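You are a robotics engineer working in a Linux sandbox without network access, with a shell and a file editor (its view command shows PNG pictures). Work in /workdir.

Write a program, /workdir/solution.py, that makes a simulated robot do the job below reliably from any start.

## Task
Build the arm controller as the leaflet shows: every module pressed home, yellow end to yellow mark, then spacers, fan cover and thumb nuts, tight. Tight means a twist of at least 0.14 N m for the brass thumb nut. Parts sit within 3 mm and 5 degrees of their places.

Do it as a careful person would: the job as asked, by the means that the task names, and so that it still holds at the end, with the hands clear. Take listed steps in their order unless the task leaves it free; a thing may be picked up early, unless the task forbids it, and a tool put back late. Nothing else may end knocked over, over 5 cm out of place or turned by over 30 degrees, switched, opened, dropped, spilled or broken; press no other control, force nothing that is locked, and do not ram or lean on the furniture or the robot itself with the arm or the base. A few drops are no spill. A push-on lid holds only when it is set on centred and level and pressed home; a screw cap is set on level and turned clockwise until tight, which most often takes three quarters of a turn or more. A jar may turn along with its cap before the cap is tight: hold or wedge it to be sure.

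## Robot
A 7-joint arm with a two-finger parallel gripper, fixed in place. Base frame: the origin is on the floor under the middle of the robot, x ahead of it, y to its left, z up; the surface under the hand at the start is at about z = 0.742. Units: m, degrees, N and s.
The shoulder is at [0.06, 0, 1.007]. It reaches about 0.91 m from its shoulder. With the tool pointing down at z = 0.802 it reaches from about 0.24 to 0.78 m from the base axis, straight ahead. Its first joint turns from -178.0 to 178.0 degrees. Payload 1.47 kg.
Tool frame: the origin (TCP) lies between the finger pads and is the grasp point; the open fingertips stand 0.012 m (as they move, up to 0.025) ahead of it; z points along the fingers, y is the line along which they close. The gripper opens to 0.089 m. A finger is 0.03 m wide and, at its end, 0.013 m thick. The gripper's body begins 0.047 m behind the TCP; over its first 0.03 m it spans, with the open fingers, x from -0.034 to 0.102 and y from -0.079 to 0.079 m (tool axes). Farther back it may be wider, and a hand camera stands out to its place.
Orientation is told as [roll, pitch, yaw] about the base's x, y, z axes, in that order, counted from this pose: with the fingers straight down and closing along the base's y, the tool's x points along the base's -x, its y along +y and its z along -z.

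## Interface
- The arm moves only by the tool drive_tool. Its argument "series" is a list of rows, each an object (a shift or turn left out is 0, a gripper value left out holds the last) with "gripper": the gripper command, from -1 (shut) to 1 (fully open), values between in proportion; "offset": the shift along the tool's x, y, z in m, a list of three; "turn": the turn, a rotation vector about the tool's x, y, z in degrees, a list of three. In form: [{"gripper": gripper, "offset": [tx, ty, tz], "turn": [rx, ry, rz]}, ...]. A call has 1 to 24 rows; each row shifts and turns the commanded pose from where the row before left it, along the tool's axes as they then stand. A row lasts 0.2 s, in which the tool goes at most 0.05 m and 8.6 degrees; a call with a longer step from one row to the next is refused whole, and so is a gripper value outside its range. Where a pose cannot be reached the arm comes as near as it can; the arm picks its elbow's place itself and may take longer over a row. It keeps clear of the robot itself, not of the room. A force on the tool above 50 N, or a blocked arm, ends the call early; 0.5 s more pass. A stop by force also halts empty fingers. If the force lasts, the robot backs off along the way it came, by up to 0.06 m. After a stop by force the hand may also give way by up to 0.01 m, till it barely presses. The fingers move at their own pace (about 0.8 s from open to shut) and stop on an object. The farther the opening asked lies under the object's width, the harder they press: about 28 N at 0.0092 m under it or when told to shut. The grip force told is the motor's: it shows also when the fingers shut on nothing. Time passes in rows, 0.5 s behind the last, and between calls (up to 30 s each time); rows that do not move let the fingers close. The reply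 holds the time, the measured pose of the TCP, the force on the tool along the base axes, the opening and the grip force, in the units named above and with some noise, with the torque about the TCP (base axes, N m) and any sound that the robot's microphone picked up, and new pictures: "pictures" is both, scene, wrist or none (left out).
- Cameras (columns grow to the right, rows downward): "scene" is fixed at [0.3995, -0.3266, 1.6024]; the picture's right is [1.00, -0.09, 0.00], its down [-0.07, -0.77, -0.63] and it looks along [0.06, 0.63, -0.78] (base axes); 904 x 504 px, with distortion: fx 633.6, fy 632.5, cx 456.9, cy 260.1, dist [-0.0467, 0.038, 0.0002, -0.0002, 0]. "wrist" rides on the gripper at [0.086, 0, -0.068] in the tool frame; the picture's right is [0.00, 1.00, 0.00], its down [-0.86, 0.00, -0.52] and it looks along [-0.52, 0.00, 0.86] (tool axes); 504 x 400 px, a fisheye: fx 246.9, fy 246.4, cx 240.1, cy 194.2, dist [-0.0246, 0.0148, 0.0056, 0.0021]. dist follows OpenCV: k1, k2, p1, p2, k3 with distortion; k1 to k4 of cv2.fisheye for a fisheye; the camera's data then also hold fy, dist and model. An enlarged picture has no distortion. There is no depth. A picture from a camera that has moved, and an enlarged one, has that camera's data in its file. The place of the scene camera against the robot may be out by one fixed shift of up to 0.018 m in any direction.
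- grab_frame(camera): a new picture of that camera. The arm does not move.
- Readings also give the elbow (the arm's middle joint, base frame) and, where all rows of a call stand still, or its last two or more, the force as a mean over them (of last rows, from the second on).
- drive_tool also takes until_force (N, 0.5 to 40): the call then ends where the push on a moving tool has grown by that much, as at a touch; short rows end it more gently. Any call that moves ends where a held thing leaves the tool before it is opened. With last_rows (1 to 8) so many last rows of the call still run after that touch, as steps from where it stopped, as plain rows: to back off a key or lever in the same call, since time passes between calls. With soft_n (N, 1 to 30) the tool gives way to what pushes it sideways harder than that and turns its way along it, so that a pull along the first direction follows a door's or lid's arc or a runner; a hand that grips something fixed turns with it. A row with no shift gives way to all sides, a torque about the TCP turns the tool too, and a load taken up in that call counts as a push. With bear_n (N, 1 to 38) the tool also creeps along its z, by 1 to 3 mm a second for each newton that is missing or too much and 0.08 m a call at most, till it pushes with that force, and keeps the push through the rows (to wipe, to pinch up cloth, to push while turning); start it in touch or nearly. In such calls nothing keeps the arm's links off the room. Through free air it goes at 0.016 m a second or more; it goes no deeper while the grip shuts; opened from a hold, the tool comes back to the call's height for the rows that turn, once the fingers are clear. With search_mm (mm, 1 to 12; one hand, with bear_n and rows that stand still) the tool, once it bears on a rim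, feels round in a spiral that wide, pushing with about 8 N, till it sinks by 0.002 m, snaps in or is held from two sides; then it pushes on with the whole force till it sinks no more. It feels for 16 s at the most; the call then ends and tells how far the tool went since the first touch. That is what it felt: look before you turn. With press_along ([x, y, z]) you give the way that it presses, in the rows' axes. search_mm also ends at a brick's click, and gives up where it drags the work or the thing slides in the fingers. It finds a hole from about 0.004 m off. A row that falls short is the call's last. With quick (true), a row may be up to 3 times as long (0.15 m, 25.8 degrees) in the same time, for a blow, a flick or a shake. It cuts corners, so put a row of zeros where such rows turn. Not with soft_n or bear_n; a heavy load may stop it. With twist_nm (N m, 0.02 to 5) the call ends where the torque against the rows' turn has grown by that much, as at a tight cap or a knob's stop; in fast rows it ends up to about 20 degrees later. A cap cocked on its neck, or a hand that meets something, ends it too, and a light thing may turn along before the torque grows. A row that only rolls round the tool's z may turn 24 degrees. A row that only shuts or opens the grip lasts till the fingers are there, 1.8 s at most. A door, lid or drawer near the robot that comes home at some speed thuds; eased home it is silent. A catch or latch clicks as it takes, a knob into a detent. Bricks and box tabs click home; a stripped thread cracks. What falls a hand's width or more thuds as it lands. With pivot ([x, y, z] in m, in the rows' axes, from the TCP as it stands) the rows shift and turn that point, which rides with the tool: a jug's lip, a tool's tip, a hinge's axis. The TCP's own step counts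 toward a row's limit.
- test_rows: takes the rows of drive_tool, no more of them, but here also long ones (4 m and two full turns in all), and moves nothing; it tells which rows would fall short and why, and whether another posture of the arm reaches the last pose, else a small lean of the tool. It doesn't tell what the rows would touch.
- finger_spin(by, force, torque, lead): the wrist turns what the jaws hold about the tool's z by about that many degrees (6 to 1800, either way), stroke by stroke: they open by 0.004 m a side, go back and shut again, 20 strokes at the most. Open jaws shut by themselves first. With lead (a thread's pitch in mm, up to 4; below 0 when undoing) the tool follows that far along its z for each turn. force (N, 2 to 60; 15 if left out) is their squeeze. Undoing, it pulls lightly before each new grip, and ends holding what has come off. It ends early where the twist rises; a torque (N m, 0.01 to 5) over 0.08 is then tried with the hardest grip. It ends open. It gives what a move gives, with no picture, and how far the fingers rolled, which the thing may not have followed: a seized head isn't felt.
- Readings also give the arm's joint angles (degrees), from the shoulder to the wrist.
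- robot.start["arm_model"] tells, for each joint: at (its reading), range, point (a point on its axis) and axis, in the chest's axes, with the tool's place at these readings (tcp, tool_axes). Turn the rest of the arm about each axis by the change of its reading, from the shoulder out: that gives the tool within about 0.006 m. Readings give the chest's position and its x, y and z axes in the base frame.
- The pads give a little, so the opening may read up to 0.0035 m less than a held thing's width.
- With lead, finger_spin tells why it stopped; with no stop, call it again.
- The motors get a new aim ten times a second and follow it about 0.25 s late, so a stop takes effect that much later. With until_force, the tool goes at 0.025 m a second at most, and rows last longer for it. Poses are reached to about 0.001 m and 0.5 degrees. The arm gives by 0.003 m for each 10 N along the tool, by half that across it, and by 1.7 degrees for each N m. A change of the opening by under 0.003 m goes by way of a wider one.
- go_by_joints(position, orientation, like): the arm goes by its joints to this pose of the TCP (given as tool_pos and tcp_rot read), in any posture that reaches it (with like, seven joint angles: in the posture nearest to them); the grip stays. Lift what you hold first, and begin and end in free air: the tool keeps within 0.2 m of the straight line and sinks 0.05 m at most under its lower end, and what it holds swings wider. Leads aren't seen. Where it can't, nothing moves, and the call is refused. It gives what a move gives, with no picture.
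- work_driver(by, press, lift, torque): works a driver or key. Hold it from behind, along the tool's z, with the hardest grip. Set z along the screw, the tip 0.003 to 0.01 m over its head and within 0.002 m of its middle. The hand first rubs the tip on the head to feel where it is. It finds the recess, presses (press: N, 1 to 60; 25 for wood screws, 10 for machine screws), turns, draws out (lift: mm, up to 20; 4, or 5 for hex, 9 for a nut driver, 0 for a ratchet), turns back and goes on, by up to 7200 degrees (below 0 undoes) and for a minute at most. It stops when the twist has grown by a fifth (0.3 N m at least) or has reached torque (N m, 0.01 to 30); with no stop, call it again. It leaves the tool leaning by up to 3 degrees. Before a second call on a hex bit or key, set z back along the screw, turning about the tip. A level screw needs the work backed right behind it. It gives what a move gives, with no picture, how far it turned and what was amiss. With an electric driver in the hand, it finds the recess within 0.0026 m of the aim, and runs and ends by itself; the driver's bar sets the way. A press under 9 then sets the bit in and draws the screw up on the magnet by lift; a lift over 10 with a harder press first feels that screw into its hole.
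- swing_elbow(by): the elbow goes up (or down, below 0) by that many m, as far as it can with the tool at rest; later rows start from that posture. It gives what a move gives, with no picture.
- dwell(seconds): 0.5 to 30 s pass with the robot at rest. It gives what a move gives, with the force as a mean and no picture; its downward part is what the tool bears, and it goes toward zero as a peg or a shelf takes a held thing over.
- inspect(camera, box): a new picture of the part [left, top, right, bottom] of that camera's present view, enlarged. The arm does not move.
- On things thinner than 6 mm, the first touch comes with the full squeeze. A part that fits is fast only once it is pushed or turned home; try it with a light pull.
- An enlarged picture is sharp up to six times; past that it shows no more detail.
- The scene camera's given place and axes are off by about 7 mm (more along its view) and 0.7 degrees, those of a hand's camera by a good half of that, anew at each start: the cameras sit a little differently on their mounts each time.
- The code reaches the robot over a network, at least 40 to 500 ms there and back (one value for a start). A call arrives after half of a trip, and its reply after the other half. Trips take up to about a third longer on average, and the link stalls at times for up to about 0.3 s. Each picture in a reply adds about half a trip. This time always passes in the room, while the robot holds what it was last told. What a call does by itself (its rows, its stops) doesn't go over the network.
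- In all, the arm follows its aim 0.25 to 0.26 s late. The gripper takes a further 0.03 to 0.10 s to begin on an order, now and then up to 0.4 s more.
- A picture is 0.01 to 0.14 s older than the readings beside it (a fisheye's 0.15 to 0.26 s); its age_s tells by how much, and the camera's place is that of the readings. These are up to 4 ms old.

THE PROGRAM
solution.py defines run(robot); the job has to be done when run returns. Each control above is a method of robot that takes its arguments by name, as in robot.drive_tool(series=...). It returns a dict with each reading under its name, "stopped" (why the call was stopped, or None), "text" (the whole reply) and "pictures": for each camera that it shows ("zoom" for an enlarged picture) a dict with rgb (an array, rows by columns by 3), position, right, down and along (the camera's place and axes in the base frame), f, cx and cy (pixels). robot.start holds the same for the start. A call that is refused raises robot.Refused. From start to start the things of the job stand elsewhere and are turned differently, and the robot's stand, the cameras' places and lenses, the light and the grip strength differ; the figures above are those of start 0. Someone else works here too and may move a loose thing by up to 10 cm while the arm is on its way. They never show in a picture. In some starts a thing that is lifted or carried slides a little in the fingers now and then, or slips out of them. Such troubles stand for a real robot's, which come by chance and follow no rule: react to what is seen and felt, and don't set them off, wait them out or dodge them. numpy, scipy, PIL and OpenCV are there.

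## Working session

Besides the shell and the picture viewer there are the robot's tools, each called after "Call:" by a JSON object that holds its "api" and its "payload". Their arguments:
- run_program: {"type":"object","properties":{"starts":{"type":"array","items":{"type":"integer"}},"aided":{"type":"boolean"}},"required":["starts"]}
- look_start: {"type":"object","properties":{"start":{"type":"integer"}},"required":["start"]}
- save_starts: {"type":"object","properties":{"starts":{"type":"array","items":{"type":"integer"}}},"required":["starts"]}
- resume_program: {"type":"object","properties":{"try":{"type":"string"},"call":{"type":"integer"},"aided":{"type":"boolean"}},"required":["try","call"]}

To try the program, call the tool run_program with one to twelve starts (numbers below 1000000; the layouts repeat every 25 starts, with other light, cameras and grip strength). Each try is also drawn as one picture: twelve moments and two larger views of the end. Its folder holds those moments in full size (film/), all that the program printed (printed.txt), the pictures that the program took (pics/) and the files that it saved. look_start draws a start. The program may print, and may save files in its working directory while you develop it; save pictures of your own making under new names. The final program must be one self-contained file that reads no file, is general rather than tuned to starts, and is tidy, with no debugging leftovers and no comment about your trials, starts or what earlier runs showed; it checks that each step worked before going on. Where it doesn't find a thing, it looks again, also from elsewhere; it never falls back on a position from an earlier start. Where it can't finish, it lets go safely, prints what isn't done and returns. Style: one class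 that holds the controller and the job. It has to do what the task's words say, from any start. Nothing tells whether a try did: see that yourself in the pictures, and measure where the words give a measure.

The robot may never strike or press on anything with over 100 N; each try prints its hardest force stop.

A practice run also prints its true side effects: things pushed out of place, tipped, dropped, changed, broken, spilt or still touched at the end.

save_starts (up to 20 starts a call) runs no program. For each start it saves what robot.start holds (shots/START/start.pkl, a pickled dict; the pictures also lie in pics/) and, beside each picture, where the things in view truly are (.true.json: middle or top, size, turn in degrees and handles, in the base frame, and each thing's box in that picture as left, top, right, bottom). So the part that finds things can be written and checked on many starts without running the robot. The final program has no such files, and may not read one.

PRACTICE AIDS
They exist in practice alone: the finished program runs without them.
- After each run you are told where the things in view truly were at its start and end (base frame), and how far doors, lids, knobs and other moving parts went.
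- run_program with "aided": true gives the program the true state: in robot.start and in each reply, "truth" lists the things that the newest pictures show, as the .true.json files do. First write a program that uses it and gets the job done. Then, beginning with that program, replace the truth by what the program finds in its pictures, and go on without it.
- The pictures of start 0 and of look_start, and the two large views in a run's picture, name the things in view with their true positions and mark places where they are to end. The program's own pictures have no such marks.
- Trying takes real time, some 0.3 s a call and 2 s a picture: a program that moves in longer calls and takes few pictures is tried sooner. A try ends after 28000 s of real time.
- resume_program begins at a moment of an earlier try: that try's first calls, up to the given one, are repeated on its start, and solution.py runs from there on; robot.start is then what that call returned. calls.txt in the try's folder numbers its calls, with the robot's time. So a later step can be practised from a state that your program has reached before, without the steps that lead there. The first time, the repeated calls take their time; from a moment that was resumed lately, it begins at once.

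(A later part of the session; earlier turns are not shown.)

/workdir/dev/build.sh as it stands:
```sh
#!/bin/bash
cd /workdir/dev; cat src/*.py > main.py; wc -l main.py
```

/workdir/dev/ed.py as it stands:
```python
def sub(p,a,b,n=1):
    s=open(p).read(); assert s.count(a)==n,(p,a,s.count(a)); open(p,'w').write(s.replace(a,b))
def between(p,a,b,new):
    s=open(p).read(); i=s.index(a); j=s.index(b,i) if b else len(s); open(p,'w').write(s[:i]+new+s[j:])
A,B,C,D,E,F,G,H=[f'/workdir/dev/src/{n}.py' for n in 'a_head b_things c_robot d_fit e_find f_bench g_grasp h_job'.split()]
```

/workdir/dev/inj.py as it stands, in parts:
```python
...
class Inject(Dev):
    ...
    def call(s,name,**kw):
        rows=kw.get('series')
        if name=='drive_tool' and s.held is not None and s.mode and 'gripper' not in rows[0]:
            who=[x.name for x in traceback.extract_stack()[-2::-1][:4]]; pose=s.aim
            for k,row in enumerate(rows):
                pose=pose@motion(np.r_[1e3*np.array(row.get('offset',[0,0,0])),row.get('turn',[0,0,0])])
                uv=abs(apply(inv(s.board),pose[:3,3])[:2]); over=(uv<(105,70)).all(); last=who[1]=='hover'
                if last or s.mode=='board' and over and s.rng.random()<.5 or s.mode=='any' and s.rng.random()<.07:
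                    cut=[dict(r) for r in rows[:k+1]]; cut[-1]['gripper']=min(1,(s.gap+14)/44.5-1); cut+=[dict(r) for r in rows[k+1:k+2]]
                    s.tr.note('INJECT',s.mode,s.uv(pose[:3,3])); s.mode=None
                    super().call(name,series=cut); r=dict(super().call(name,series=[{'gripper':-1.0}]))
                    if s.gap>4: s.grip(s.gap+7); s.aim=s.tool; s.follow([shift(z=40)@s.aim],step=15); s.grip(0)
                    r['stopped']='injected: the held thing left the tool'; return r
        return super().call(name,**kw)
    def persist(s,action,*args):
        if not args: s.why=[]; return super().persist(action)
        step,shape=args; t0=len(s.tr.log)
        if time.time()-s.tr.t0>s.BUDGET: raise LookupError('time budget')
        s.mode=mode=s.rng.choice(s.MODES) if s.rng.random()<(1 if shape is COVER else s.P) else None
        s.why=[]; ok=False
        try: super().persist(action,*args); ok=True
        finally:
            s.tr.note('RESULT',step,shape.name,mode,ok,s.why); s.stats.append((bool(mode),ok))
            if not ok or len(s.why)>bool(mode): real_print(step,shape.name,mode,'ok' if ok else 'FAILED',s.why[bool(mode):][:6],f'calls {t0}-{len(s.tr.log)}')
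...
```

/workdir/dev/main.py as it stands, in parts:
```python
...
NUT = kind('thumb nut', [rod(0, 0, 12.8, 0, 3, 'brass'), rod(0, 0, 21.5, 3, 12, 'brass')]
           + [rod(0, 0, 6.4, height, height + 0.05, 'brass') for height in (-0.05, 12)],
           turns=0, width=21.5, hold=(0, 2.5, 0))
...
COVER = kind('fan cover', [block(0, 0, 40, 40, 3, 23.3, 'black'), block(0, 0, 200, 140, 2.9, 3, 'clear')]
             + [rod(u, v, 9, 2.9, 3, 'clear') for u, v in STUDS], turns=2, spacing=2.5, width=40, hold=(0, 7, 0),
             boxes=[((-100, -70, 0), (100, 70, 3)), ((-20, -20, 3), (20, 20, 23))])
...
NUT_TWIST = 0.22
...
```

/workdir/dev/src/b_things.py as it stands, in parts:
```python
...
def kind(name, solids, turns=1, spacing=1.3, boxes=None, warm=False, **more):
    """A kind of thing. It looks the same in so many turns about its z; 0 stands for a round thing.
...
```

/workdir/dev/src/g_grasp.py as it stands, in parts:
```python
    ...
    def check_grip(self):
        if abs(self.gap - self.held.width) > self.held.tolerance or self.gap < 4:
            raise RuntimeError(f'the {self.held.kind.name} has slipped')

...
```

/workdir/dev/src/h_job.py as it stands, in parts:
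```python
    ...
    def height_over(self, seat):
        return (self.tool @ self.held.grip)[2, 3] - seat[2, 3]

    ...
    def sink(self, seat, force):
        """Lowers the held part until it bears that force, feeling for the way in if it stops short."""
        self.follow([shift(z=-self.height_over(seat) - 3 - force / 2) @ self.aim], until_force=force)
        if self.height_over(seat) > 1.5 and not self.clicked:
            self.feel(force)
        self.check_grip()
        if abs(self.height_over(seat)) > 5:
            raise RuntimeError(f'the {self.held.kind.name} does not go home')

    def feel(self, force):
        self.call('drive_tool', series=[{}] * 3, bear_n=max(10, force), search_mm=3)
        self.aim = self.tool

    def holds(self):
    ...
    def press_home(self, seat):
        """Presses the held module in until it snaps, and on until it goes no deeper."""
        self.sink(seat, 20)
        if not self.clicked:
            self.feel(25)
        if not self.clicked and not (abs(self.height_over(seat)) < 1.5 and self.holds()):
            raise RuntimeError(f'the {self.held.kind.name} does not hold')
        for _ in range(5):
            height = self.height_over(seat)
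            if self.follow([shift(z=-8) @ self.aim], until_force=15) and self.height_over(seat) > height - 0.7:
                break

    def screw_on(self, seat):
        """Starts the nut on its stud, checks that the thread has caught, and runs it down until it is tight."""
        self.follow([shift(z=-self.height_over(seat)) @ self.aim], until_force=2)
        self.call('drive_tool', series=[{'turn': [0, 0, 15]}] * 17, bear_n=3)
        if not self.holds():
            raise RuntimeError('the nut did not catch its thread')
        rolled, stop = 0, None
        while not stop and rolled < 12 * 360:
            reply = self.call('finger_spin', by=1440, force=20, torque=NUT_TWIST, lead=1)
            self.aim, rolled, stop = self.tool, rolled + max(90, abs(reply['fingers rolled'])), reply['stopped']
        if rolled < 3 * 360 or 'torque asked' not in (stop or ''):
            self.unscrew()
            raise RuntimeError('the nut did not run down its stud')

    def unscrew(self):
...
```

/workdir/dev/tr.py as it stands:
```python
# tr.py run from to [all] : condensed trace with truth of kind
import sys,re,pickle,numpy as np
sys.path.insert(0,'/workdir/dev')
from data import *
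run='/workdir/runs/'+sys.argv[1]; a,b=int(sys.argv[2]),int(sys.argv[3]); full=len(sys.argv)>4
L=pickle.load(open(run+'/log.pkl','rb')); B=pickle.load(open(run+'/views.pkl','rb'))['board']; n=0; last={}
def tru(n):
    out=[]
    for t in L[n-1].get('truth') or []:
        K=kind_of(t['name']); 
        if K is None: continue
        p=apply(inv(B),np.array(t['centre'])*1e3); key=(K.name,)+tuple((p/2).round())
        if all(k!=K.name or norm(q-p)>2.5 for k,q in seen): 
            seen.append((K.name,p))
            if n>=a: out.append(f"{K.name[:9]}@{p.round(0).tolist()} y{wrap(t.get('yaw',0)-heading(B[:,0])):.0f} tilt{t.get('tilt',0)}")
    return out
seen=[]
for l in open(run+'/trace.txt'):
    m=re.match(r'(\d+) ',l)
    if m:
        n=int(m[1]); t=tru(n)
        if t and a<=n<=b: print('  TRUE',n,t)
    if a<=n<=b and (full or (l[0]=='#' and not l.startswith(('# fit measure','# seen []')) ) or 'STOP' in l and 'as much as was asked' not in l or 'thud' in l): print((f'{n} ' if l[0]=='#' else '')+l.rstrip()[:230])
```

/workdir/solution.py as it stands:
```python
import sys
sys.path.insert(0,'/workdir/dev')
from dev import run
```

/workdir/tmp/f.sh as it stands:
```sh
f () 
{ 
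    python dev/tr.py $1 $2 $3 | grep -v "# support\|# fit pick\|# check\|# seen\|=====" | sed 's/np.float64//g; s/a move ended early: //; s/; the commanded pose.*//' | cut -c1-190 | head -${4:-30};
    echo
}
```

View /workdir/tmp/m.png

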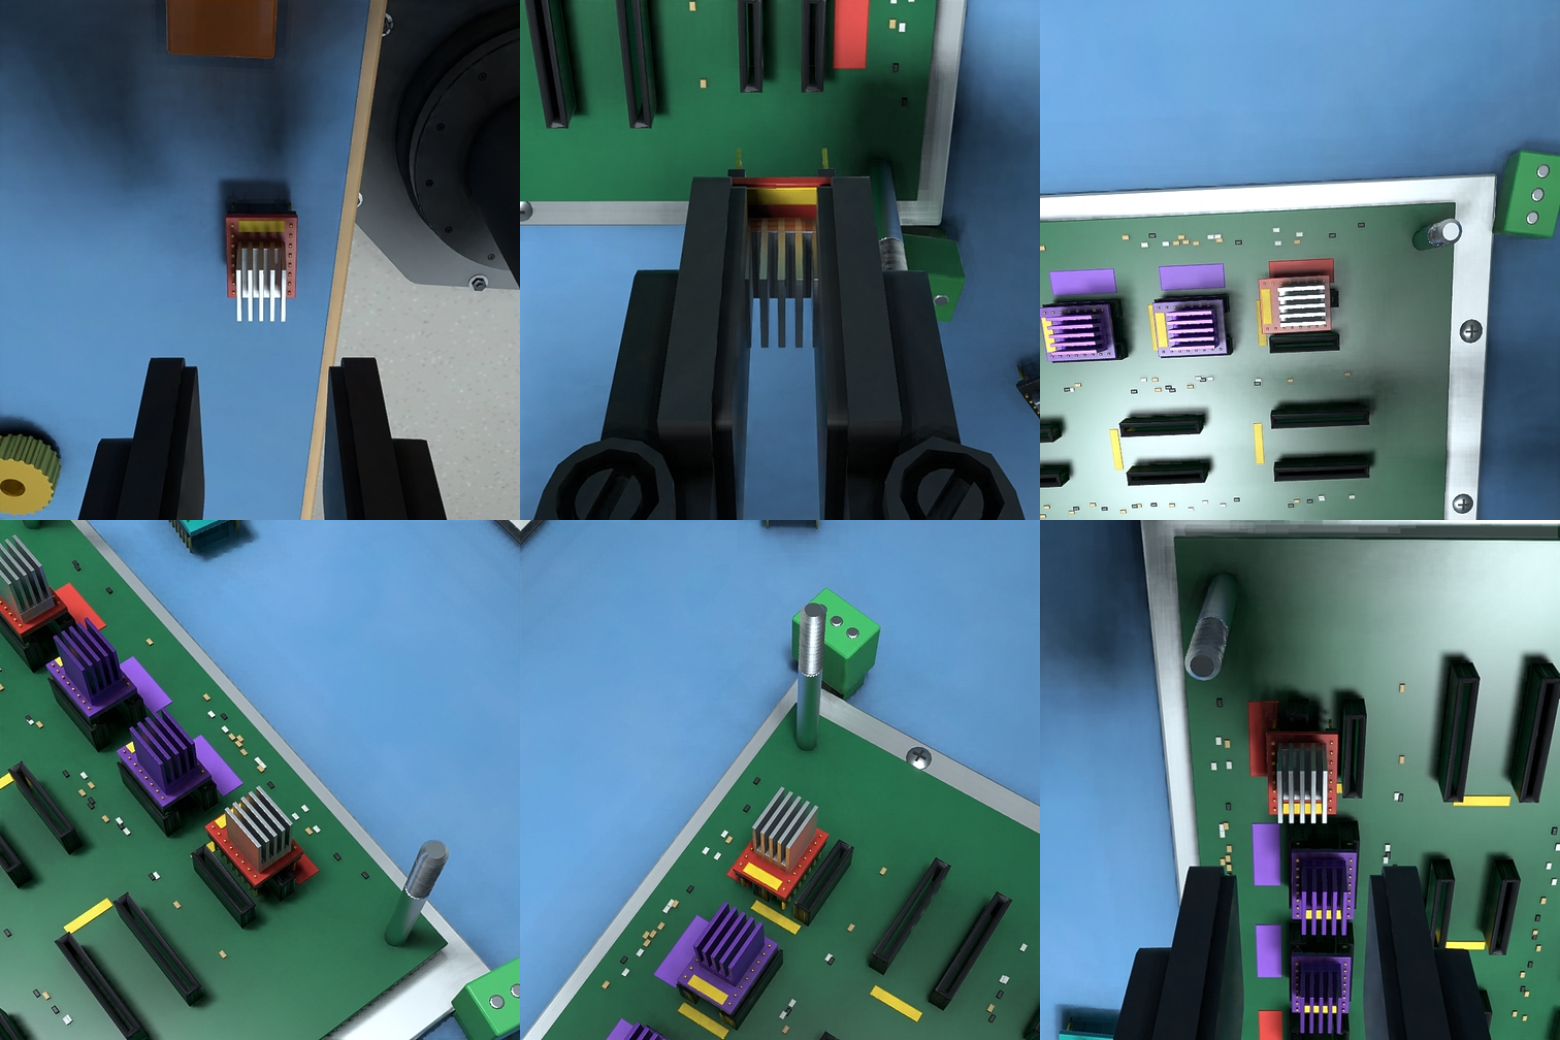

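```bash
cd /workdir; grep -h "# sunk" runs/024*/trace.txt runs/021*/trace.txt runs/019*/trace.txt | python -c "
import sys,re,numpy as np
A=np.array([eval(re.search(r'\[.*\]',l)[0]) for l in sys.stdin]); d=np.hypot(A[:,0],A[:,1]); print(len(d),np.percentile(d,[50,90,99]).round(2),np.sort(d)[-8:].round(2))"
grep -c "search_mm" runs/024*/trace.txt | cut -d: -f2 | tr '\n' ' '; grep -B3 -A2 "search_mm" runs/024*/trace.txt | grep "# miss\|# sunk" | cut -c10-80 | head -20
cd dev; cat > /tmp/e.py <<'E'
from ed import *
sub(H,"""            self.feel(force)
        self.check_grip()
        if abs(self.height_over(seat)) > 5:
            raise RuntimeError(f'the {self.held.kind.name} does not go home')

    def feel(self, force):
        self.call('drive_tool', series=[{}] * 3, bear_n=max(10, force), search_mm=3)
        self.aim = self.tool
""","""            self.feel(seat, force)
        self.check_grip()
        if abs(self.height_over(seat)) > 5:
            raise RuntimeError(f'the {self.held.kind.name} does not go home')

    def feel(self, seat, force):
        \"\"\"Moves the held part round in a small spiral until it finds its way in.\"\"\"
        self.call('drive_tool', series=[{}] * 3, bear_n=max(10, force), search_mm=3)
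        self.aim = self.tool
        if not self.clicked and norm((self.tool @ self.held.grip - seat)[:2, 3]) > 3:
            raise RuntimeError(f'the {self.held.kind.name} has slid off its seat')
""")
sub(H,"self.feel(25)","self.feel(seat, 25)")
between(H,"        rolled, stop = 0, None","            self.unscrew()","""        rolled, tight = 0, False
        for _ in range(7):
            reply = self.call('finger_spin', by=1440, force=20, torque=NUT_TWIST, lead=1)
            self.aim, rolled = self.tool, rolled + abs(reply['fingers rolled'])
            tight = 'torque asked' in (reply['stopped'] or '')
            if tight or self.gap < 4:
                break
        if rolled < 3 * 360 or not tight:
""")
sub('/workdir/dev/inj.py',"P=0.35;","P=0.25;")
sub('/workdir/dev/inj.py',"s.mode=mode=s.rng.choice(s.MODES)","s.mode=mode=s.rng.choice(['any','any','board','hover'] if shape is COVER else s.MODES)")
sub('/workdir/dev/inj.py',"s.rng.random()<.07","s.rng.random()<(.15 if s.held.kind is COVER else .07)")
E
PYTHONPATH=. python /tmp/e.py && ./build.sh; sed -n '/def screw_on/,/def fit_part/p' src/h_job.py; cd ..; printf "import sys\nsys.path.insert(0,'/workdir/dev')\nfrom inj import run\n" > solution.py; grep -h "finger_spin.*STOP" runs/024*/trace.txt | sed 's/.*STOP//' | cut -c1-100 | sed 's/[0-9.]\+/N/g' | sort | uniq -c
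```

```text
310 [0.36 0.74 1.11] [1.02 1.04 1.04 1.07 1.11 1.14 1.22 1.22]
3 0 1 1 1 1 start20/trace.txt-# miss [-0.21, 0.23, 43.81]
start20/trace.txt-# sunk [-0.02, -0.16, -1.48] False
start20/trace.txt-# miss [0.49, 1.04, 44.41]
start20/trace.txt-# sunk [0.07, 0.02, -1.39] False
start20/trace.txt-# miss [0.36, -0.56, 13.99]
start20/trace.txt-# sunk [0.31, -0.24, 2.03] False
start204/trace.txt-# miss [1.09, 0.39, 43.72]
start204/trace.txt-# sunk [0.13, -0.4, -0.37] False
start207/trace.txt-# miss [0.19, 0.24, 43.9]
start207/trace.txt-# sunk [-0.37, -0.16, -0.99] False
start21/trace.txt-# miss [-0.04, 0.27, 44.03]
start21/trace.txt-# sunk [0.36, -0.31, -0.28] False
start212/trace.txt-# miss [0.51, -0.14, 44.48]
start212/trace.txt-# sunk [1.02, -0.02, -0.6] False
1635 main.py
    def screw_on(self, seat):
        """Starts the nut on its stud, checks that the thread has caught, and runs it down until it is tight."""
        self.follow([shift(z=-self.height_over(seat)) @ self.aim], until_force=2)
        self.call('drive_tool', series=[{'turn': [0, 0, 15]}] * 17, bear_n=3)
        if not self.holds():
            raise RuntimeError('the nut did not catch its thread')
        rolled, tight = 0, False
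        for _ in range(7):
            reply = self.call('finger_spin', by=1440, force=20, torque=NUT_TWIST, lead=1)
            self.aim, rolled = self.tool, rolled + abs(reply['fingers rolled'])
            tight = 'torque asked' in (reply['stopped'] or '')
            if tight or self.gap < 4:
                break
        if rolled < 3 * 360 or not tight:
            self.unscrew()
            raise RuntimeError('the nut did not run down its stud')

    def unscrew(self):
        for _ in range(4):
            self.call('finger_spin', by=-1440, force=20, torque=2 * NUT_TWIST, lead=-1)
            self.aim = self.tool
            if self.gap < NUT.width + 2:
                return
        self.let_go(Z * 50)
        raise LookupError('a nut neither comes tight nor comes off')

    def fit_part(self, shape):
      1  it has come off its thread and is still held ['stops so far: N, the hardest at N N', 'fingers roll
      1  the force on the tool passed its limit at N N (the readings are from after the stop) ['stops so fa
     22  the twist at the wrist rose to the torque asked for ['fingers rolled: N', 'strokes: N']
      1  the twist at the wrist rose to the torque asked for ['stops so far: N, the hardest at N N', 'finge
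```

```bash
cd /workdir/dev; cat > /tmp/e.py <<'E'
from ed import *
sub(H,"""            self.call('finger_spin', by=-1440, force=20, torque=2 * NUT_TWIST, lead=-1)
            self.aim = self.tool
            if self.gap < NUT.width + 2:
""","""            stop = self.call('finger_spin', by=-1440, force=20, torque=2 * NUT_TWIST, lead=-1)['stopped']
            self.aim = self.tool
            if 'come off' in (stop or '') or self.gap < 4:
""")
E
PYTHONPATH=. python /tmp/e.py && ./build.sh; cd ..; mkdir -p tmp/keep; df -h . | tail -1
```

```text
1635 main.py
/dev/vda        252G  3.6G   78G   5% /
```

Call:
{"api": "run_program", "payload": {"starts": [238,240,244,245,247,248], "aided": true}}

```text
start 238: the program ran to its end; ended at 597 s after 349 calls; force stops 0; side effects: ctl driver on the floor; picture: runs/025_start238/film.png
truly, at the start (base frame, m): white cover spacer middle [0.269, 0.715, 0.758], turned 130.0 degrees; white cover spacer middle [0.32, 0.532, 0.758], turned -161.0 degrees; white cover spacer middle [0.362, 0.579, 0.758], turned 80.0 degrees; white cover spacer middle [0.049, 0.574, 0.758], turned -111.0 degrees; clear fan cover middle [0.165, 0.532, 0.753], turned 45.0 degrees; red driver module middle [0.412, 0.508, 0.753], turned 142.0 degrees; purple driver module middle [0.368, 0.219, 0.753], turned -80.0 degrees; purple driver module middle [0.441, 0.196, 0.753], turned 47.0 degrees; red driver module middle [0.418, 0.229, 0.753], turned 101.0 degrees; blue processor stick middle [0.661, 0.324, 0.749], turned 7.0 degrees; black radio module middle [0.165, 0.388, 0.749], turned 34.0 degrees; teal power module middle [0.487, 0.278, 0.752], turned -35.0 degrees; orange relay middle [0.539, 0.334, 0.753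], turned 163.0 degrees; orange relay middle [0.567, 0.162, 0.753], turned -59.0 degrees; green terminal plug middle [0.492, 0.189, 0.752], turned -160.0 degrees; green terminal plug middle [0.308, 0.257, 0.752], turned 137.0 degrees
truly, at the end (base frame, m): white cover spacer middle [0.269, 0.715, 0.758], turned 130.0 degrees; white cover spacer middle [0.32, 0.532, 0.758], turned -161.0 degrees; white cover spacer middle [0.362, 0.579, 0.758], turned 80.0 degrees; white cover spacer middle [0.049, 0.574, 0.758], turned -111.0 degrees; clear fan cover middle [0.165, 0.532, 0.753], turned 45.0 degrees; red driver module middle [0.327, 0.456, 0.767], turned -45.0 degrees; purple driver module middle [0.385, 0.124, 0.007], turned -102.0 degrees; purple driver module middle [0.351, 0.432, 0.767], turned -45.0 degrees; red driver module middle [0.418, 0.229, 0.753], turned 101.0 degrees; blue processor stick middle [0.661, 0.324, 0.749], turned 7.0 degrees; black radio module middle [0.165, 0.388, 0.749], turned 34.0 degrees; teal power module middle [0.487, 0.278, 0.752], turned -35.0 degrees; orange relay middle [0.539, 0.334, 0.753], turned 163.0 degrees; orange relay middle [0.567, 0.162, 0.753], turned -59.0 degrees; green terminal plug middle [0.492, 0.189, 0.752], turned -160.0 degrees; green terminal plug middle [0.308, 0.257, 0.752], turned 137.0 degrees
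2 purple driver None FAILED [] calls 229-348
Giving up: search cut short.
Not fitted: purple driver, red driver, teal power module, black radio module, blue processor, orange relay, orange relay, green plug, green plug, spacer, spacer, spacer, spacer, fan cover, thumb nut, thumb nut, thumb nut, thumb nut
drops 1 recovered 1
done 2 t 596.7 cpu 143

start 240: the program ran to its end; ended at 2901 s after 1308 calls; force stops 0; side effects: none; picture: runs/025_start240/film.png
truly, at the start (base frame, m): white cover spacer middle [0.26, 0.624, 0.758], turned -160.0 degrees; white cover spacer middle [0.401, 0.549, 0.758], turned -38.0 degrees; white cover spacer middle [0.427, 0.45, 0.758], turned 158.0 degrees; white cover spacer middle [0.375, 0.528, 0.758], turned -124.0 degrees; clear fan cover middle [0.213, 0.473, 0.753], turned -72.0 degrees; red driver module middle [0.392, 0.204, 0.753], turned 153.0 degrees; purple driver module middle [0.63, 0.078, 0.753], turned 32.0 degrees; purple driver module middle [0.443, 0.163, 0.753], turned -35.0 degrees; red driver module middle [0.582, 0.317, 0.753], turned 164.0 degrees; blue processor stick middle [0.451, 0.104, 0.749], turned 82.0 degrees; black radio module middle [0.545, 0.114, 0.749], turned -76.0 degrees; teal power module middle [0.286, 0.273, 0.752], turned 89.0 degrees; orange relay middle [0.56, 0.378, 0.753], turned -15.0 degrees; orange relay middle [0.627, 0.296, 0.753], turned -40.0 degrees; green terminal plug middle [0.507, 0.176, 0.752], turned 155.0 degrees; green terminal plug middle [0.34, 0.21, 0.752], turned 165.0 degrees
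truly, at the end (base frame, m): white cover spacer middle [0.306, 0.346, 0.769], turned 114.0 degrees; white cover spacer middle [0.43, 0.221, 0.769], turned -2.0 degrees; white cover spacer middle [0.388, 0.427, 0.769], turned -167.0 degrees; white cover spacer middle [0.512, 0.303, 0.769], turned 172.0 degrees; clear fan cover middle [0.409, 0.325, 0.796], turned -45.0 degrees; red driver module middle [0.398, 0.386, 0.766], turned -45.0 degrees; purple driver module middle [0.446, 0.337, 0.767], turned -45.0 degrees; purple driver module middle [0.422, 0.362, 0.767], turned -45.0 degrees; red driver module middle [0.47, 0.313, 0.767], turned -45.0 degrees; blue processor stick middle [0.37, 0.359, 0.763], turned -45.0 degrees; black radio module middle [0.409, 0.319, 0.763], turned -45.0 degrees; teal power module middle [0.446, 0.283, 0.765], turned -45.0 degrees; orange relay middle [0.391, 0.281, 0.766], turned 135.0 degrees; orange relay middle [0.415, 0.257, 0.766], turned 135.0 degrees; green terminal plug middle [0.366, 0.306, 0.765], turned 135.0 degrees; green terminal plug middle [0.341, 0.33, 0.765], turned 135.0 degrees
The controller is built.
drops 5 recovered 5
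done 20 t 2901.1 cpu 917

start 244: the program ran to its end; ended at 2114 s after 1009 calls; force stops 0; side effects: none; picture: runs/025_start244/film.png
truly, at the start (base frame, m): white cover spacer middle [0.393, 0.626, 0.758], turned 50.0 degrees; white cover spacer middle [0.367, 0.545, 0.758], turned 147.0 degrees; white cover spacer middle [0.294, 0.531, 0.758], turned 34.0 degrees; white cover spacer middle [0.381, 0.419, 0.758], turned -139.0 degrees; clear fan cover middle [0.237, 0.381, 0.753], turned 45.0 degrees; red driver module middle [0.276, 0.218, 0.753], turned 171.0 degrees; purple driver module middle [0.534, 0.293, 0.753], turned -30.0 degrees; purple driver module middle [0.434, 0.371, 0.753], turned -21.0 degrees; red driver module middle [0.57, 0.274, 0.753], turned -135.0 degrees; blue processor stick middle [0.588, 0.106, 0.749], turned -100.0 degrees; black radio module middle [0.673, 0.162, 0.749], turned 111.0 degrees; teal power module middle [0.644, 0.088, 0.752], turned 70.0 degrees; orange relay middle [0.579, 0.011, 0.753], turned -162.0 degrees; orange relay middle [0.542, 0.047, 0.753], turned -153.0 degrees; green terminal plug middle [0.624, 0.179, 0.752], turned 107.0 degrees; green terminal plug middle [0.416, 0.05, 0.752], turned -35.0 degrees
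truly, at the end (base frame, m): white cover spacer middle [0.393, 0.626, 0.758], turned 50.0 degrees; white cover spacer middle [0.367, 0.545, 0.758], turned 147.0 degrees; white cover spacer middle [0.294, 0.531, 0.758], turned 34.0 degrees; white cover spacer middle [0.387, 0.357, 0.769], turned -138.0 degrees; clear fan cover middle [0.237, 0.381, 0.753], turned 45.0 degrees; red driver module middle [0.398, 0.315, 0.767], turned -45.0 degrees; purple driver module middle [0.446, 0.267, 0.767], turned -45.0 degrees; purple driver module middle [0.422, 0.291, 0.767], turned -45.0 degrees; red driver module middle [0.47, 0.242, 0.766], turned -45.0 degrees; blue processor stick middle [0.37, 0.288, 0.763], turned -45.0 degrees; black radio module middle [0.409, 0.249, 0.763], turned -45.0 degrees; teal power module middle [0.446, 0.212, 0.765], turned -46.0 degrees; orange relay middle [0.415, 0.186, 0.766], turned -46.0 degrees; orange relay middle [0.391, 0.21, 0.766], turned -45.0 degrees; green terminal plug middle [0.365, 0.236, 0.765], turned 134.0 degrees; green terminal plug middle [0.341, 0.26, 0.765], turned -45.0 degrees
11 spacer hover FAILED [] calls 822-1005
Giving up: search cut short.
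Not fitted: spacer, spacer, spacer, spacer, fan cover, thumb nut, thumb nut, thumb nut, thumb nut
drops 6 recovered 5
done 11 t 2113.7 cpu 719

start 245: the program ran to its end; ended at 2945 s after 1326 calls; force stops 0; side effects: none; picture: runs/025_start245/film.png
truly, at the start (base frame, m): white cover spacer middle [0.167, 0.319, 0.758], turned 134.0 degrees; white cover spacer middle [0.263, 0.462, 0.758], turned -107.0 degrees; white cover spacer middle [0.306, 0.55, 0.758], turned -65.0 degrees; white cover spacer middle [0.361, 0.694, 0.758], turned -163.0 degrees; clear fan cover middle [0.108, 0.453, 0.753], turned 140.0 degrees; red driver module middle [0.448, 0.411, 0.753], turned -6.0 degrees; purple driver module middle [0.54, 0.216, 0.753], turned 46.0 degrees; purple driver module middle [0.488, 0.239, 0.753], turned 54.0 degrees; red driver module middle [0.385, 0.068, 0.753], turned 139.0 degrees; blue processor stick middle [0.302, 0.2, 0.749], turned 150.0 degrees; black radio module middle [0.542, 0.284, 0.749], turned 167.0 degrees; teal power module middle [0.363, 0.451, 0.752], turned -53.0 degrees; orange relay middle [0.498, 0.148, 0.753], turned -52.0 degrees; orange relay middle [0.431, 0.036, 0.753], turned -134.0 degrees; green terminal plug middle [0.47, 0.288, 0.752], turned -145.0 degrees; green terminal plug middle [0.471, 0.184, 0.752], turned 80.0 degrees
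truly, at the end (base frame, m): white cover spacer middle [0.441, 0.303, 0.769], turned 148.0 degrees; white cover spacer middle [0.317, 0.427, 0.769], turned -32.0 degrees; white cover spacer middle [0.359, 0.221, 0.769], turned -11.0 degrees; white cover spacer middle [0.235, 0.346, 0.769], turned 0.0 degrees; clear fan cover middle [0.338, 0.324, 0.796], turned 135.0 degrees; red driver module middle [0.327, 0.386, 0.766], turned -45.0 degrees; purple driver module middle [0.375, 0.338, 0.767], turned -45.0 degrees; purple driver module middle [0.352, 0.361, 0.767], turned -45.0 degrees; red driver module middle [0.399, 0.314, 0.767], turned -45.0 degrees; blue processor stick middle [0.299, 0.358, 0.763], turned -45.0 degrees; black radio module middle [0.338, 0.32, 0.763], turned -45.0 degrees; teal power module middle [0.375, 0.283, 0.765], turned -45.0 degrees; orange relay middle [0.32, 0.281, 0.766], turned -45.0 degrees; orange relay middle [0.345, 0.257, 0.766], turned -45.0 degrees; green terminal plug middle [0.295, 0.306, 0.765], turned 135.0 degrees; green terminal plug middle [0.271, 0.331, 0.765], turned 135.0 degrees
16 thumb nut None ok ['the seat of the thumb nut is out of reach.'] calls 992-1067
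17 thumb nut None ok ['the nut did not catch its thread.'] calls 1067-1170
The controller is built.
drops 5 recovered 5
done 20 t 2945.4 cpu 676

start 247: the program ran to its end; ended at 1505 s after 761 calls; force stops 0; side effects: none; picture: runs/025_start247/film.png
truly, at the start (base frame, m): white cover spacer middle [0.654, 0.289, 0.758], turned 160.0 degrees; white cover spacer middle [0.542, 0.143, 0.758], turned 40.0 degrees; white cover spacer middle [0.305, -0.067, 0.758], turned 85.0 degrees; white cover spacer middle [0.264, 0.055, 0.758], turned -68.0 degrees; clear fan cover middle [0.441, 0.24, 0.753], turned 87.0 degrees; red driver module middle [0.278, -0.135, 0.753], turned -68.0 degrees; purple driver module middle [0.383, -0.294, 0.753], turned 99.0 degrees; purple driver module middle [0.543, -0.159, 0.753], turned -118.0 degrees; red driver module middle [0.409, -0.146, 0.753], turned -74.0 degrees; blue processor stick middle [0.497, -0.269, 0.749], turned 96.0 degrees; black radio module middle [0.345, -0.2, 0.749], turned 97.0 degrees; teal power module middle [0.28, -0.213, 0.752], turned -54.0 degrees; orange relay middle [0.412, -0.241, 0.753], turned 38.0 degrees; orange relay middle [0.418, -0.197, 0.753], turned -84.0 degrees; green terminal plug middle [0.464, -0.209, 0.752], turned -46.0 degrees; green terminal plug middle [0.495, -0.133, 0.752], turned 143.0 degrees
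truly, at the end (base frame, m): white cover spacer middle [0.654, 0.289, 0.758], turned 160.0 degrees; white cover spacer middle [0.542, 0.143, 0.758], turned 40.0 degrees; white cover spacer middle [0.305, -0.067, 0.758], turned 85.0 degrees; white cover spacer middle [0.264, 0.055, 0.758], turned -68.0 degrees; clear fan cover middle [0.442, 0.24, 0.753], turned 87.0 degrees; red driver module middle [0.454, 0.041, 0.767], turned -90.0 degrees; purple driver module middle [0.454, -0.027, 0.767], turned -90.0 degrees; purple driver module middle [0.454, 0.007, 0.767], turned -90.0 degrees; red driver module middle [0.454, -0.061, 0.767], turned -90.0 degrees; blue processor stick middle [0.529, -0.063, 0.748], turned 2.0 degrees; black radio module middle [0.415, -0.013, 0.763], turned -90.0 degrees; teal power module middle [0.415, -0.065, 0.765], turned -90.0 degrees; orange relay middle [0.412, -0.241, 0.753], turned 38.0 degrees; orange relay middle [0.418, -0.197, 0.753], turned -84.0 degrees; green terminal plug middle [0.464, -0.209, 0.752], turned -46.0 degrees; green terminal plug middle [0.497, -0.133, 0.752], turned 142.0 degrees
6 blue processor board FAILED ['there is no way to grasp the blue processor.'] calls 540-757
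Giving up: search cut short.
Not fitted: blue processor, orange relay, orange relay, green plug, green plug, spacer, spacer, spacer, spacer, fan cover, thumb nut, thumb nut, thumb nut, thumb nut
drops 3 recovered 2
done 6 t 1504.8 cpu 816

start 248: the program ran to its end; ended at 2596 s after 1286 calls; force stops 0; side effects: none; picture: runs/025_start248/film.png
truly, at the start (base frame, m): white cover spacer middle [0.544, 0.063, 0.758], turned -22.0 degrees; white cover spacer middle [0.567, -0.09, 0.758], turned 45.0 degrees; white cover spacer middle [0.534, 0.143, 0.758], turned 176.0 degrees; white cover spacer middle [0.297, -0.006, 0.758], turned -180.0 degrees; clear fan cover middle [0.386, 0.139, 0.753], turned 32.0 degrees; red driver module middle [0.623, -0.361, 0.753], turned 44.0 degrees; purple driver module middle [0.539, 0.02, 0.753], turned -146.0 degrees; purple driver module middle [0.417, -0.426, 0.753], turned 69.0 degrees; red driver module middle [0.488, -0.385, 0.753], turned -99.0 degrees; blue processor stick middle [0.495, -0.33, 0.749], turned 165.0 degrees; black radio module middle [0.306, -0.306, 0.749], turned 132.0 degrees; teal power module middle [0.368, -0.28, 0.752], turned -80.0 degrees; orange relay middle [0.531, -0.213, 0.753], turned -121.0 degrees; orange relay middle [0.307, -0.423, 0.753], turned 110.0 degrees; green terminal plug middle [0.332, -0.357, 0.752], turned -20.0 degrees; green terminal plug middle [0.399, -0.333, 0.752], turned -125.0 degrees
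truly, at the end (base frame, m): white cover spacer middle [0.36, -0.198, 0.769], turned 42.0 degrees; white cover spacer middle [0.476, -0.022, 0.769], turned 95.0 degrees; white cover spacer middle [0.36, -0.022, 0.769], turned -136.0 degrees; white cover spacer middle [0.476, -0.198, 0.769], turned 174.0 degrees; clear fan cover middle [0.427, -0.029, 0.806], turned -50.0 degrees; red driver module middle [0.454, -0.161, 0.767], turned -90.0 degrees; purple driver module middle [0.454, -0.093, 0.767], turned -90.0 degrees; purple driver module middle [0.454, -0.127, 0.767], turned -90.0 degrees; blue processor stick middle [0.415, -0.058, 0.763], turned -90.0 degrees; black radio module middle [0.415, -0.113, 0.763], turned -90.0 degrees; teal power module middle [0.415, -0.165, 0.765], turned -90.0 degrees; orange relay middle [0.375, -0.128, 0.766], turned -90.0 degrees; orange relay middle [0.375, -0.162, 0.766], turned 90.0 degrees; green terminal plug middle [0.375, -0.092, 0.765], turned 90.0 degrees; green terminal plug middle [0.375, -0.058, 0.765], turned -90.0 degrees; brass thumb nut middle [0.552, 0.207, 0.748], turned -15.0 degrees
15 fan cover board FAILED [] calls 1123-1282
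Giving up: search cut short.
Not fitted: fan cover, thumb nut, thumb nut, thumb nut, thumb nut
drops 7 recovered 6
done 15 t 2596.3 cpu 949
```

```bash
cd /workdir; . tmp/f.sh; f 025_start238 100 260 22; f 025_start244 822 900 14; f 025_start247 540 700 26; f 025_start248 1123 1200 14; f 025_start245 985 1170 24
```

```text
  TRUE 102 ['purple dr@[145.0, -103.0, 10.0] y-35 tilt0']
  TRUE 103 ['purple dr@[145.0, -102.0, 65.0] y-35 tilt0']
103 # INJECT board [78.0, -26.0, 96.0]
  TRUE 104 ['purple dr@[173.0, -188.0, -13.0] y-127 tilt41']
  TRUE 105 ['purple dr@[208.0, -206.0, -736.0] y-54 tilt142']
105 drive series=1 g=0.0 t162.2 [372.7, 358.0, 849.0] [-0.1, 0.2, -56.8] gap 0.0 ['heard: thud, thud, thud']
105 # !!!!! injected: the held thing left the tool
  TRUE 106 ['purple dr@[225.0, -158.0, -746.0] y-57 tilt102']
115 # board search None
148 # studied blue proc@[-175.0, -31.0] y148 up0.30 m0.04 t-0.00 q0.04 z-0.1 ['purp', 'blue']
169 # studied blue proc@[-278.0, -32.0] y164 up0.31 m0.11 t0.00 q0.11 z-0.4 ['purp', 'blue']
187 # studied red drive@[357.0, 342.0] y90 up-1.00 m0.06 t0.01 q0.06 z-0.1 ['purp', 'red ', 'blac']
197 # studied purple dr@[214.0, -68.0] y92 m0.92 t1.04 q0.92 z0.4 ['purp']
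  TRUE 205 ['purple dr@[214.0, -68.0, 10.0] y92 tilt0']
  TRUE 206 ['purple dr@[214.0, -68.0, 66.0] y92 tilt0']
  TRUE 207 ['purple dr@[-17.0, 36.0, 64.0] y0 tilt0']
  TRUE 210 ['purple dr@[-16.0, 35.0, 21.0] y0 tilt0']
216 # miss [0.69, 0.18, 8.47]
  TRUE 217 ['purple dr@[-17.0, 35.0, 14.0] y0 tilt1']
217 # sunk [-0.11, 0.18, 0.77] True
218 # pressed 0.67 [2.0, 1.0]
229 # fit seated purple driver q0.77 [-0.29, -0.08, -0.41, -1.51, 0.68, 0.2]

822 # fit seated green plug q0.75 [-0.07, -0.25, -0.16, 0.17, -0.17, -0.87]
822 # fit seated green plug q0.75 [0.0, -0.25, -1.97, 0.13, -0.46, -0.9]
822 # fit seated green plug q0.73 [0.08, 0.11, 0.16, 0.63, 0.21, -0.39]
822 # RESULT 10 green plug hover True ['the green plug has slipped.']
  TRUE 833 ['spacer@[-137.0, 97.0, 15.0] y-94 tilt0']
  TRUE 834 ['spacer@[-138.0, 96.0, 70.0] y-94 tilt0']
  TRUE 835 ['spacer@[-88.0, 58.0, 81.0] y-100 tilt0']
837 # INJECT hover [-88.0, 58.0, 85.0]
  TRUE 838 ['spacer@[-89.0, 58.0, 16.0] y-93 tilt0']
840 # !!!!! the spacer has slipped
862 # vote 2.20 [-87.0, 54.0, 24.0] spacer@[-84.0, 56.0] y-117 up-0.00 m0.17 t0.00 q0.17
862 # board search None
878 # studied thumb nut@[-177.0, 1.0] y-52 up-0.01 m0.06 t-0.00 q0.06 z-0.0 ['spac', 'thum']

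540 # fit seated black radio module q0.90 [-0.15, 0.27, -0.23, 0.84, 1.29, 0.5]
540 # fit seated black radio module q0.89 [-0.12, 0.24, -2.16, 0.73, 1.15, 0.41]
540 # fit seated black radio module q0.85 [-0.28, -0.07, -2.04, 0.23, -0.64, 0.09]
540 # RESULT 5 black radio module None True []
  TRUE 551 ['blue proc@[259.0, 78.0, 6.0] y-174 tilt0']
  TRUE 552 ['blue proc@[260.0, 77.0, 61.0] y-174 tilt0']
552 # INJECT board [34.0, 51.0, 87.0]
  TRUE 553 ['blue proc@[53.0, 111.0, -5.0] y92 tilt173']
554 # !!!!! injected: the held thing left the tool
565 # board search None
586 # refused go_by_joints it found no way there; nothing moved
611 # studied blue proc@[-209.0, -8.0] y91 up0.27 m0.06 t-0.00 q0.06 z-0.0 ['blue']
629 # studied blue proc@[53.0, 111.0] y92 up-0.99 m0.95 t1.05 q0.95 z-1.6 ['blue']
629 # moving blue proc@[53.0, 111.0] y92 up-0.99 m0.95 t1.05 None
629 # !!!!! there is no way to grasp the blue processor
639 # board search None
650 # studied thumb nut@[30.0, 120.0] y-39 m0.81 t1.01 q0.81 z-0.2 ['blue', 'gree', 'spac', 'thum']

1123 # fit seated spacer q0.79 [-0.51, 0.82, -0.67, 0.97, -0.15, 0.03]
1123 # fit seated spacer q0.69 [-0.71, 1.05, -1.13, 2.33, 1.04, -0.0]
1123 # fit seated spacer q0.61 [-0.89, 0.41, -0.49, 1.88, 0.72, 0.06]
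1123 # RESULT 14 spacer None True []
  TRUE 1134 ['fan cover@[-250.0, -32.0, 11.0] y122 tilt0']
  TRUE 1135 ['fan cover@[-249.0, -31.0, 66.0] y122 tilt0']
1135 # INJECT board [-72.0, 9.0, 93.0]
  TRUE 1136 ['fan cover@[-81.0, 9.0, 53.0] y40 tilt9']
1137 # !!!!! injected: the held thing left the tool
1147 # cover fan cover@[17.0, -43.0] y99 up0.90 m0.39 t0.44 z12.0
1156 # cover fan cover@[22.0, -45.0] y89 up0.90 m0.37 t0.42 z11.0
1192 # refused go_by_joints it found no way there; nothing moved
1192 # refused go_by_joints it found no way there; nothing moved

992 # fit seated fan cover q0.73 [-0.15, -0.52, -0.33, 0.16, -0.04, -0.15]
992 # fit seated fan cover q0.72 [-0.16, -0.51, -2.23, 0.2, -0.09, -0.15]
992 # fit seated fan cover q0.71 [-0.18, -0.51, -4.16, 0.25, -0.12, -0.14]
992 # RESULT 15 fan cover board True ['injected: the held thing']
1004 # !!!!! the seat of the thumb nut is out of reach
1019 # board search None
1028 # studied thumb nut@[-172.0, -41.0] y9 m0.92 t1.12 q0.92 z0.2 ['thum']
1049 # miss [-0.55, 0.11, 9.12]
1056 finger_spin by=1440 force=20 torque=0.22 lead=1 t2098.3 [317.3, 427.7, 812.6] [0.2, -0.2, -147.1] gap 33.2 STOP the twist at the wrist rose to the torque asked for ['fingers rolled: 85.
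1056 # screwed [0.99, 0.68, -2.38]
1067 # RESULT 16 thumb nut None True ['the seat of the thumb nut is out of reach.']
1076 # board search None
1086 # studied thumb nut@[-72.0, -121.0] y47 m0.92 t1.12 q0.92 z-0.2 ['thum']
1104 # miss [-0.04, 0.0, 10.17]
1108 # screwed [-0.24, 0.86, 6.67]
1108 # !!!!! the nut did not catch its thread
1123 # board search None
1133 # studied thumb nut@[178.0, 49.0] y29 m0.96 t1.16 q0.96 z-0.3 ['thum']
1153 # miss [-0.52, 0.59, 9.14]
1159 finger_spin by=1440 force=20 torque=0.22 lead=1 t2402.7 [441.2, 302.7, 815.3] [0.2, -1.1, 128.0] gap 33.5 STOP the twist at the wrist rose to the torque asked for ['fingers rolled: 853.
1159 # screwed [-0.36, 0.4, -1.06]
1170 # RESULT 17 thumb nut None True ['the nut did not catch its thread.']
```

```bash
cd /workdir; cp dev/final_023.py solution.py; ls; ls dev dev/src; wc -l dev/src/* dev/main.py; diff dev/main.py dev/final_023.py
```

```text
dev
pics
runs
shots
solution.py
start0
tmp
dev:
__pycache__
base.py
board1.py
board2.py
build.sh
crop.py
data.py
dev.py
e1.py
e2.py
e3.py
e4.py
e5.py
e6.py
e7.py
e8.py
e9.py
ed.py
fails.py
final_023.py
fit.py
inj.py
kin.py
load.py
main.py
main_019.py
main_021.py
main_pre.py
mont.py
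parts1.py
pr.sh
show.py
src
src_013
src_017
src_018
tr.py
trace.py
x1.py

dev/src:
a_head.py
b_things.py
c_robot.py
d_fit.py
e_find.py
f_bench.py
g_grasp.py
h_job.py
   129 dev/src/a_head.py
   163 dev/src/b_things.py
   272 dev/src/c_robot.py
    75 dev/src/d_fit.py
   297 dev/src/e_find.py
   284 dev/src/f_bench.py
   214 dev/src/g_grasp.py
   201 dev/src/h_job.py
  1635 dev/main.py
  3270 total
1482c1482
<             self.feel(seat, force)
---
>             self.feel(force)
1487,1488c1487
<     def feel(self, seat, force):
<         """Moves the held part round in a small spiral until it finds its way in."""
---
>     def feel(self, force):
1491,1492d1489
<         if not self.clicked and norm((self.tool @ self.held.grip - seat)[:2, 3]) > 3:
<             raise RuntimeError(f'the {self.held.kind.name} has slid off its seat')
1507c1504
<             self.feel(seat, 25)
---
>             self.feel(25)
1521,1522c1518,1519
<         rolled, tight = 0, False
<         for _ in range(7):
---
>         rolled, stop = 0, None
>         while not stop and rolled < 12 * 360:
1524,1528c1521,1522
<             self.aim, rolled = self.tool, rolled + abs(reply['fingers rolled'])
<             tight = 'torque asked' in (reply['stopped'] or '')
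<             if tight or self.gap < 4:
<                 break
<         if rolled < 3 * 360 or not tight:
---
>             self.aim, rolled, stop = self.tool, rolled + max(90, abs(reply['fingers rolled'])), reply['stopped']
>         if rolled < 3 * 360 or 'torque asked' not in (stop or ''):
1534c1528
<             stop = self.call('finger_spin', by=-1440, force=20, torque=2 * NUT_TWIST, lead=-1)['stopped']
---
>             self.call('finger_spin', by=-1440, force=20, torque=2 * NUT_TWIST, lead=-1)
1536c1530
<             if 'come off' in (stop or '') or self.gap < 4:
---
>             if self.gap < NUT.width + 2:
```

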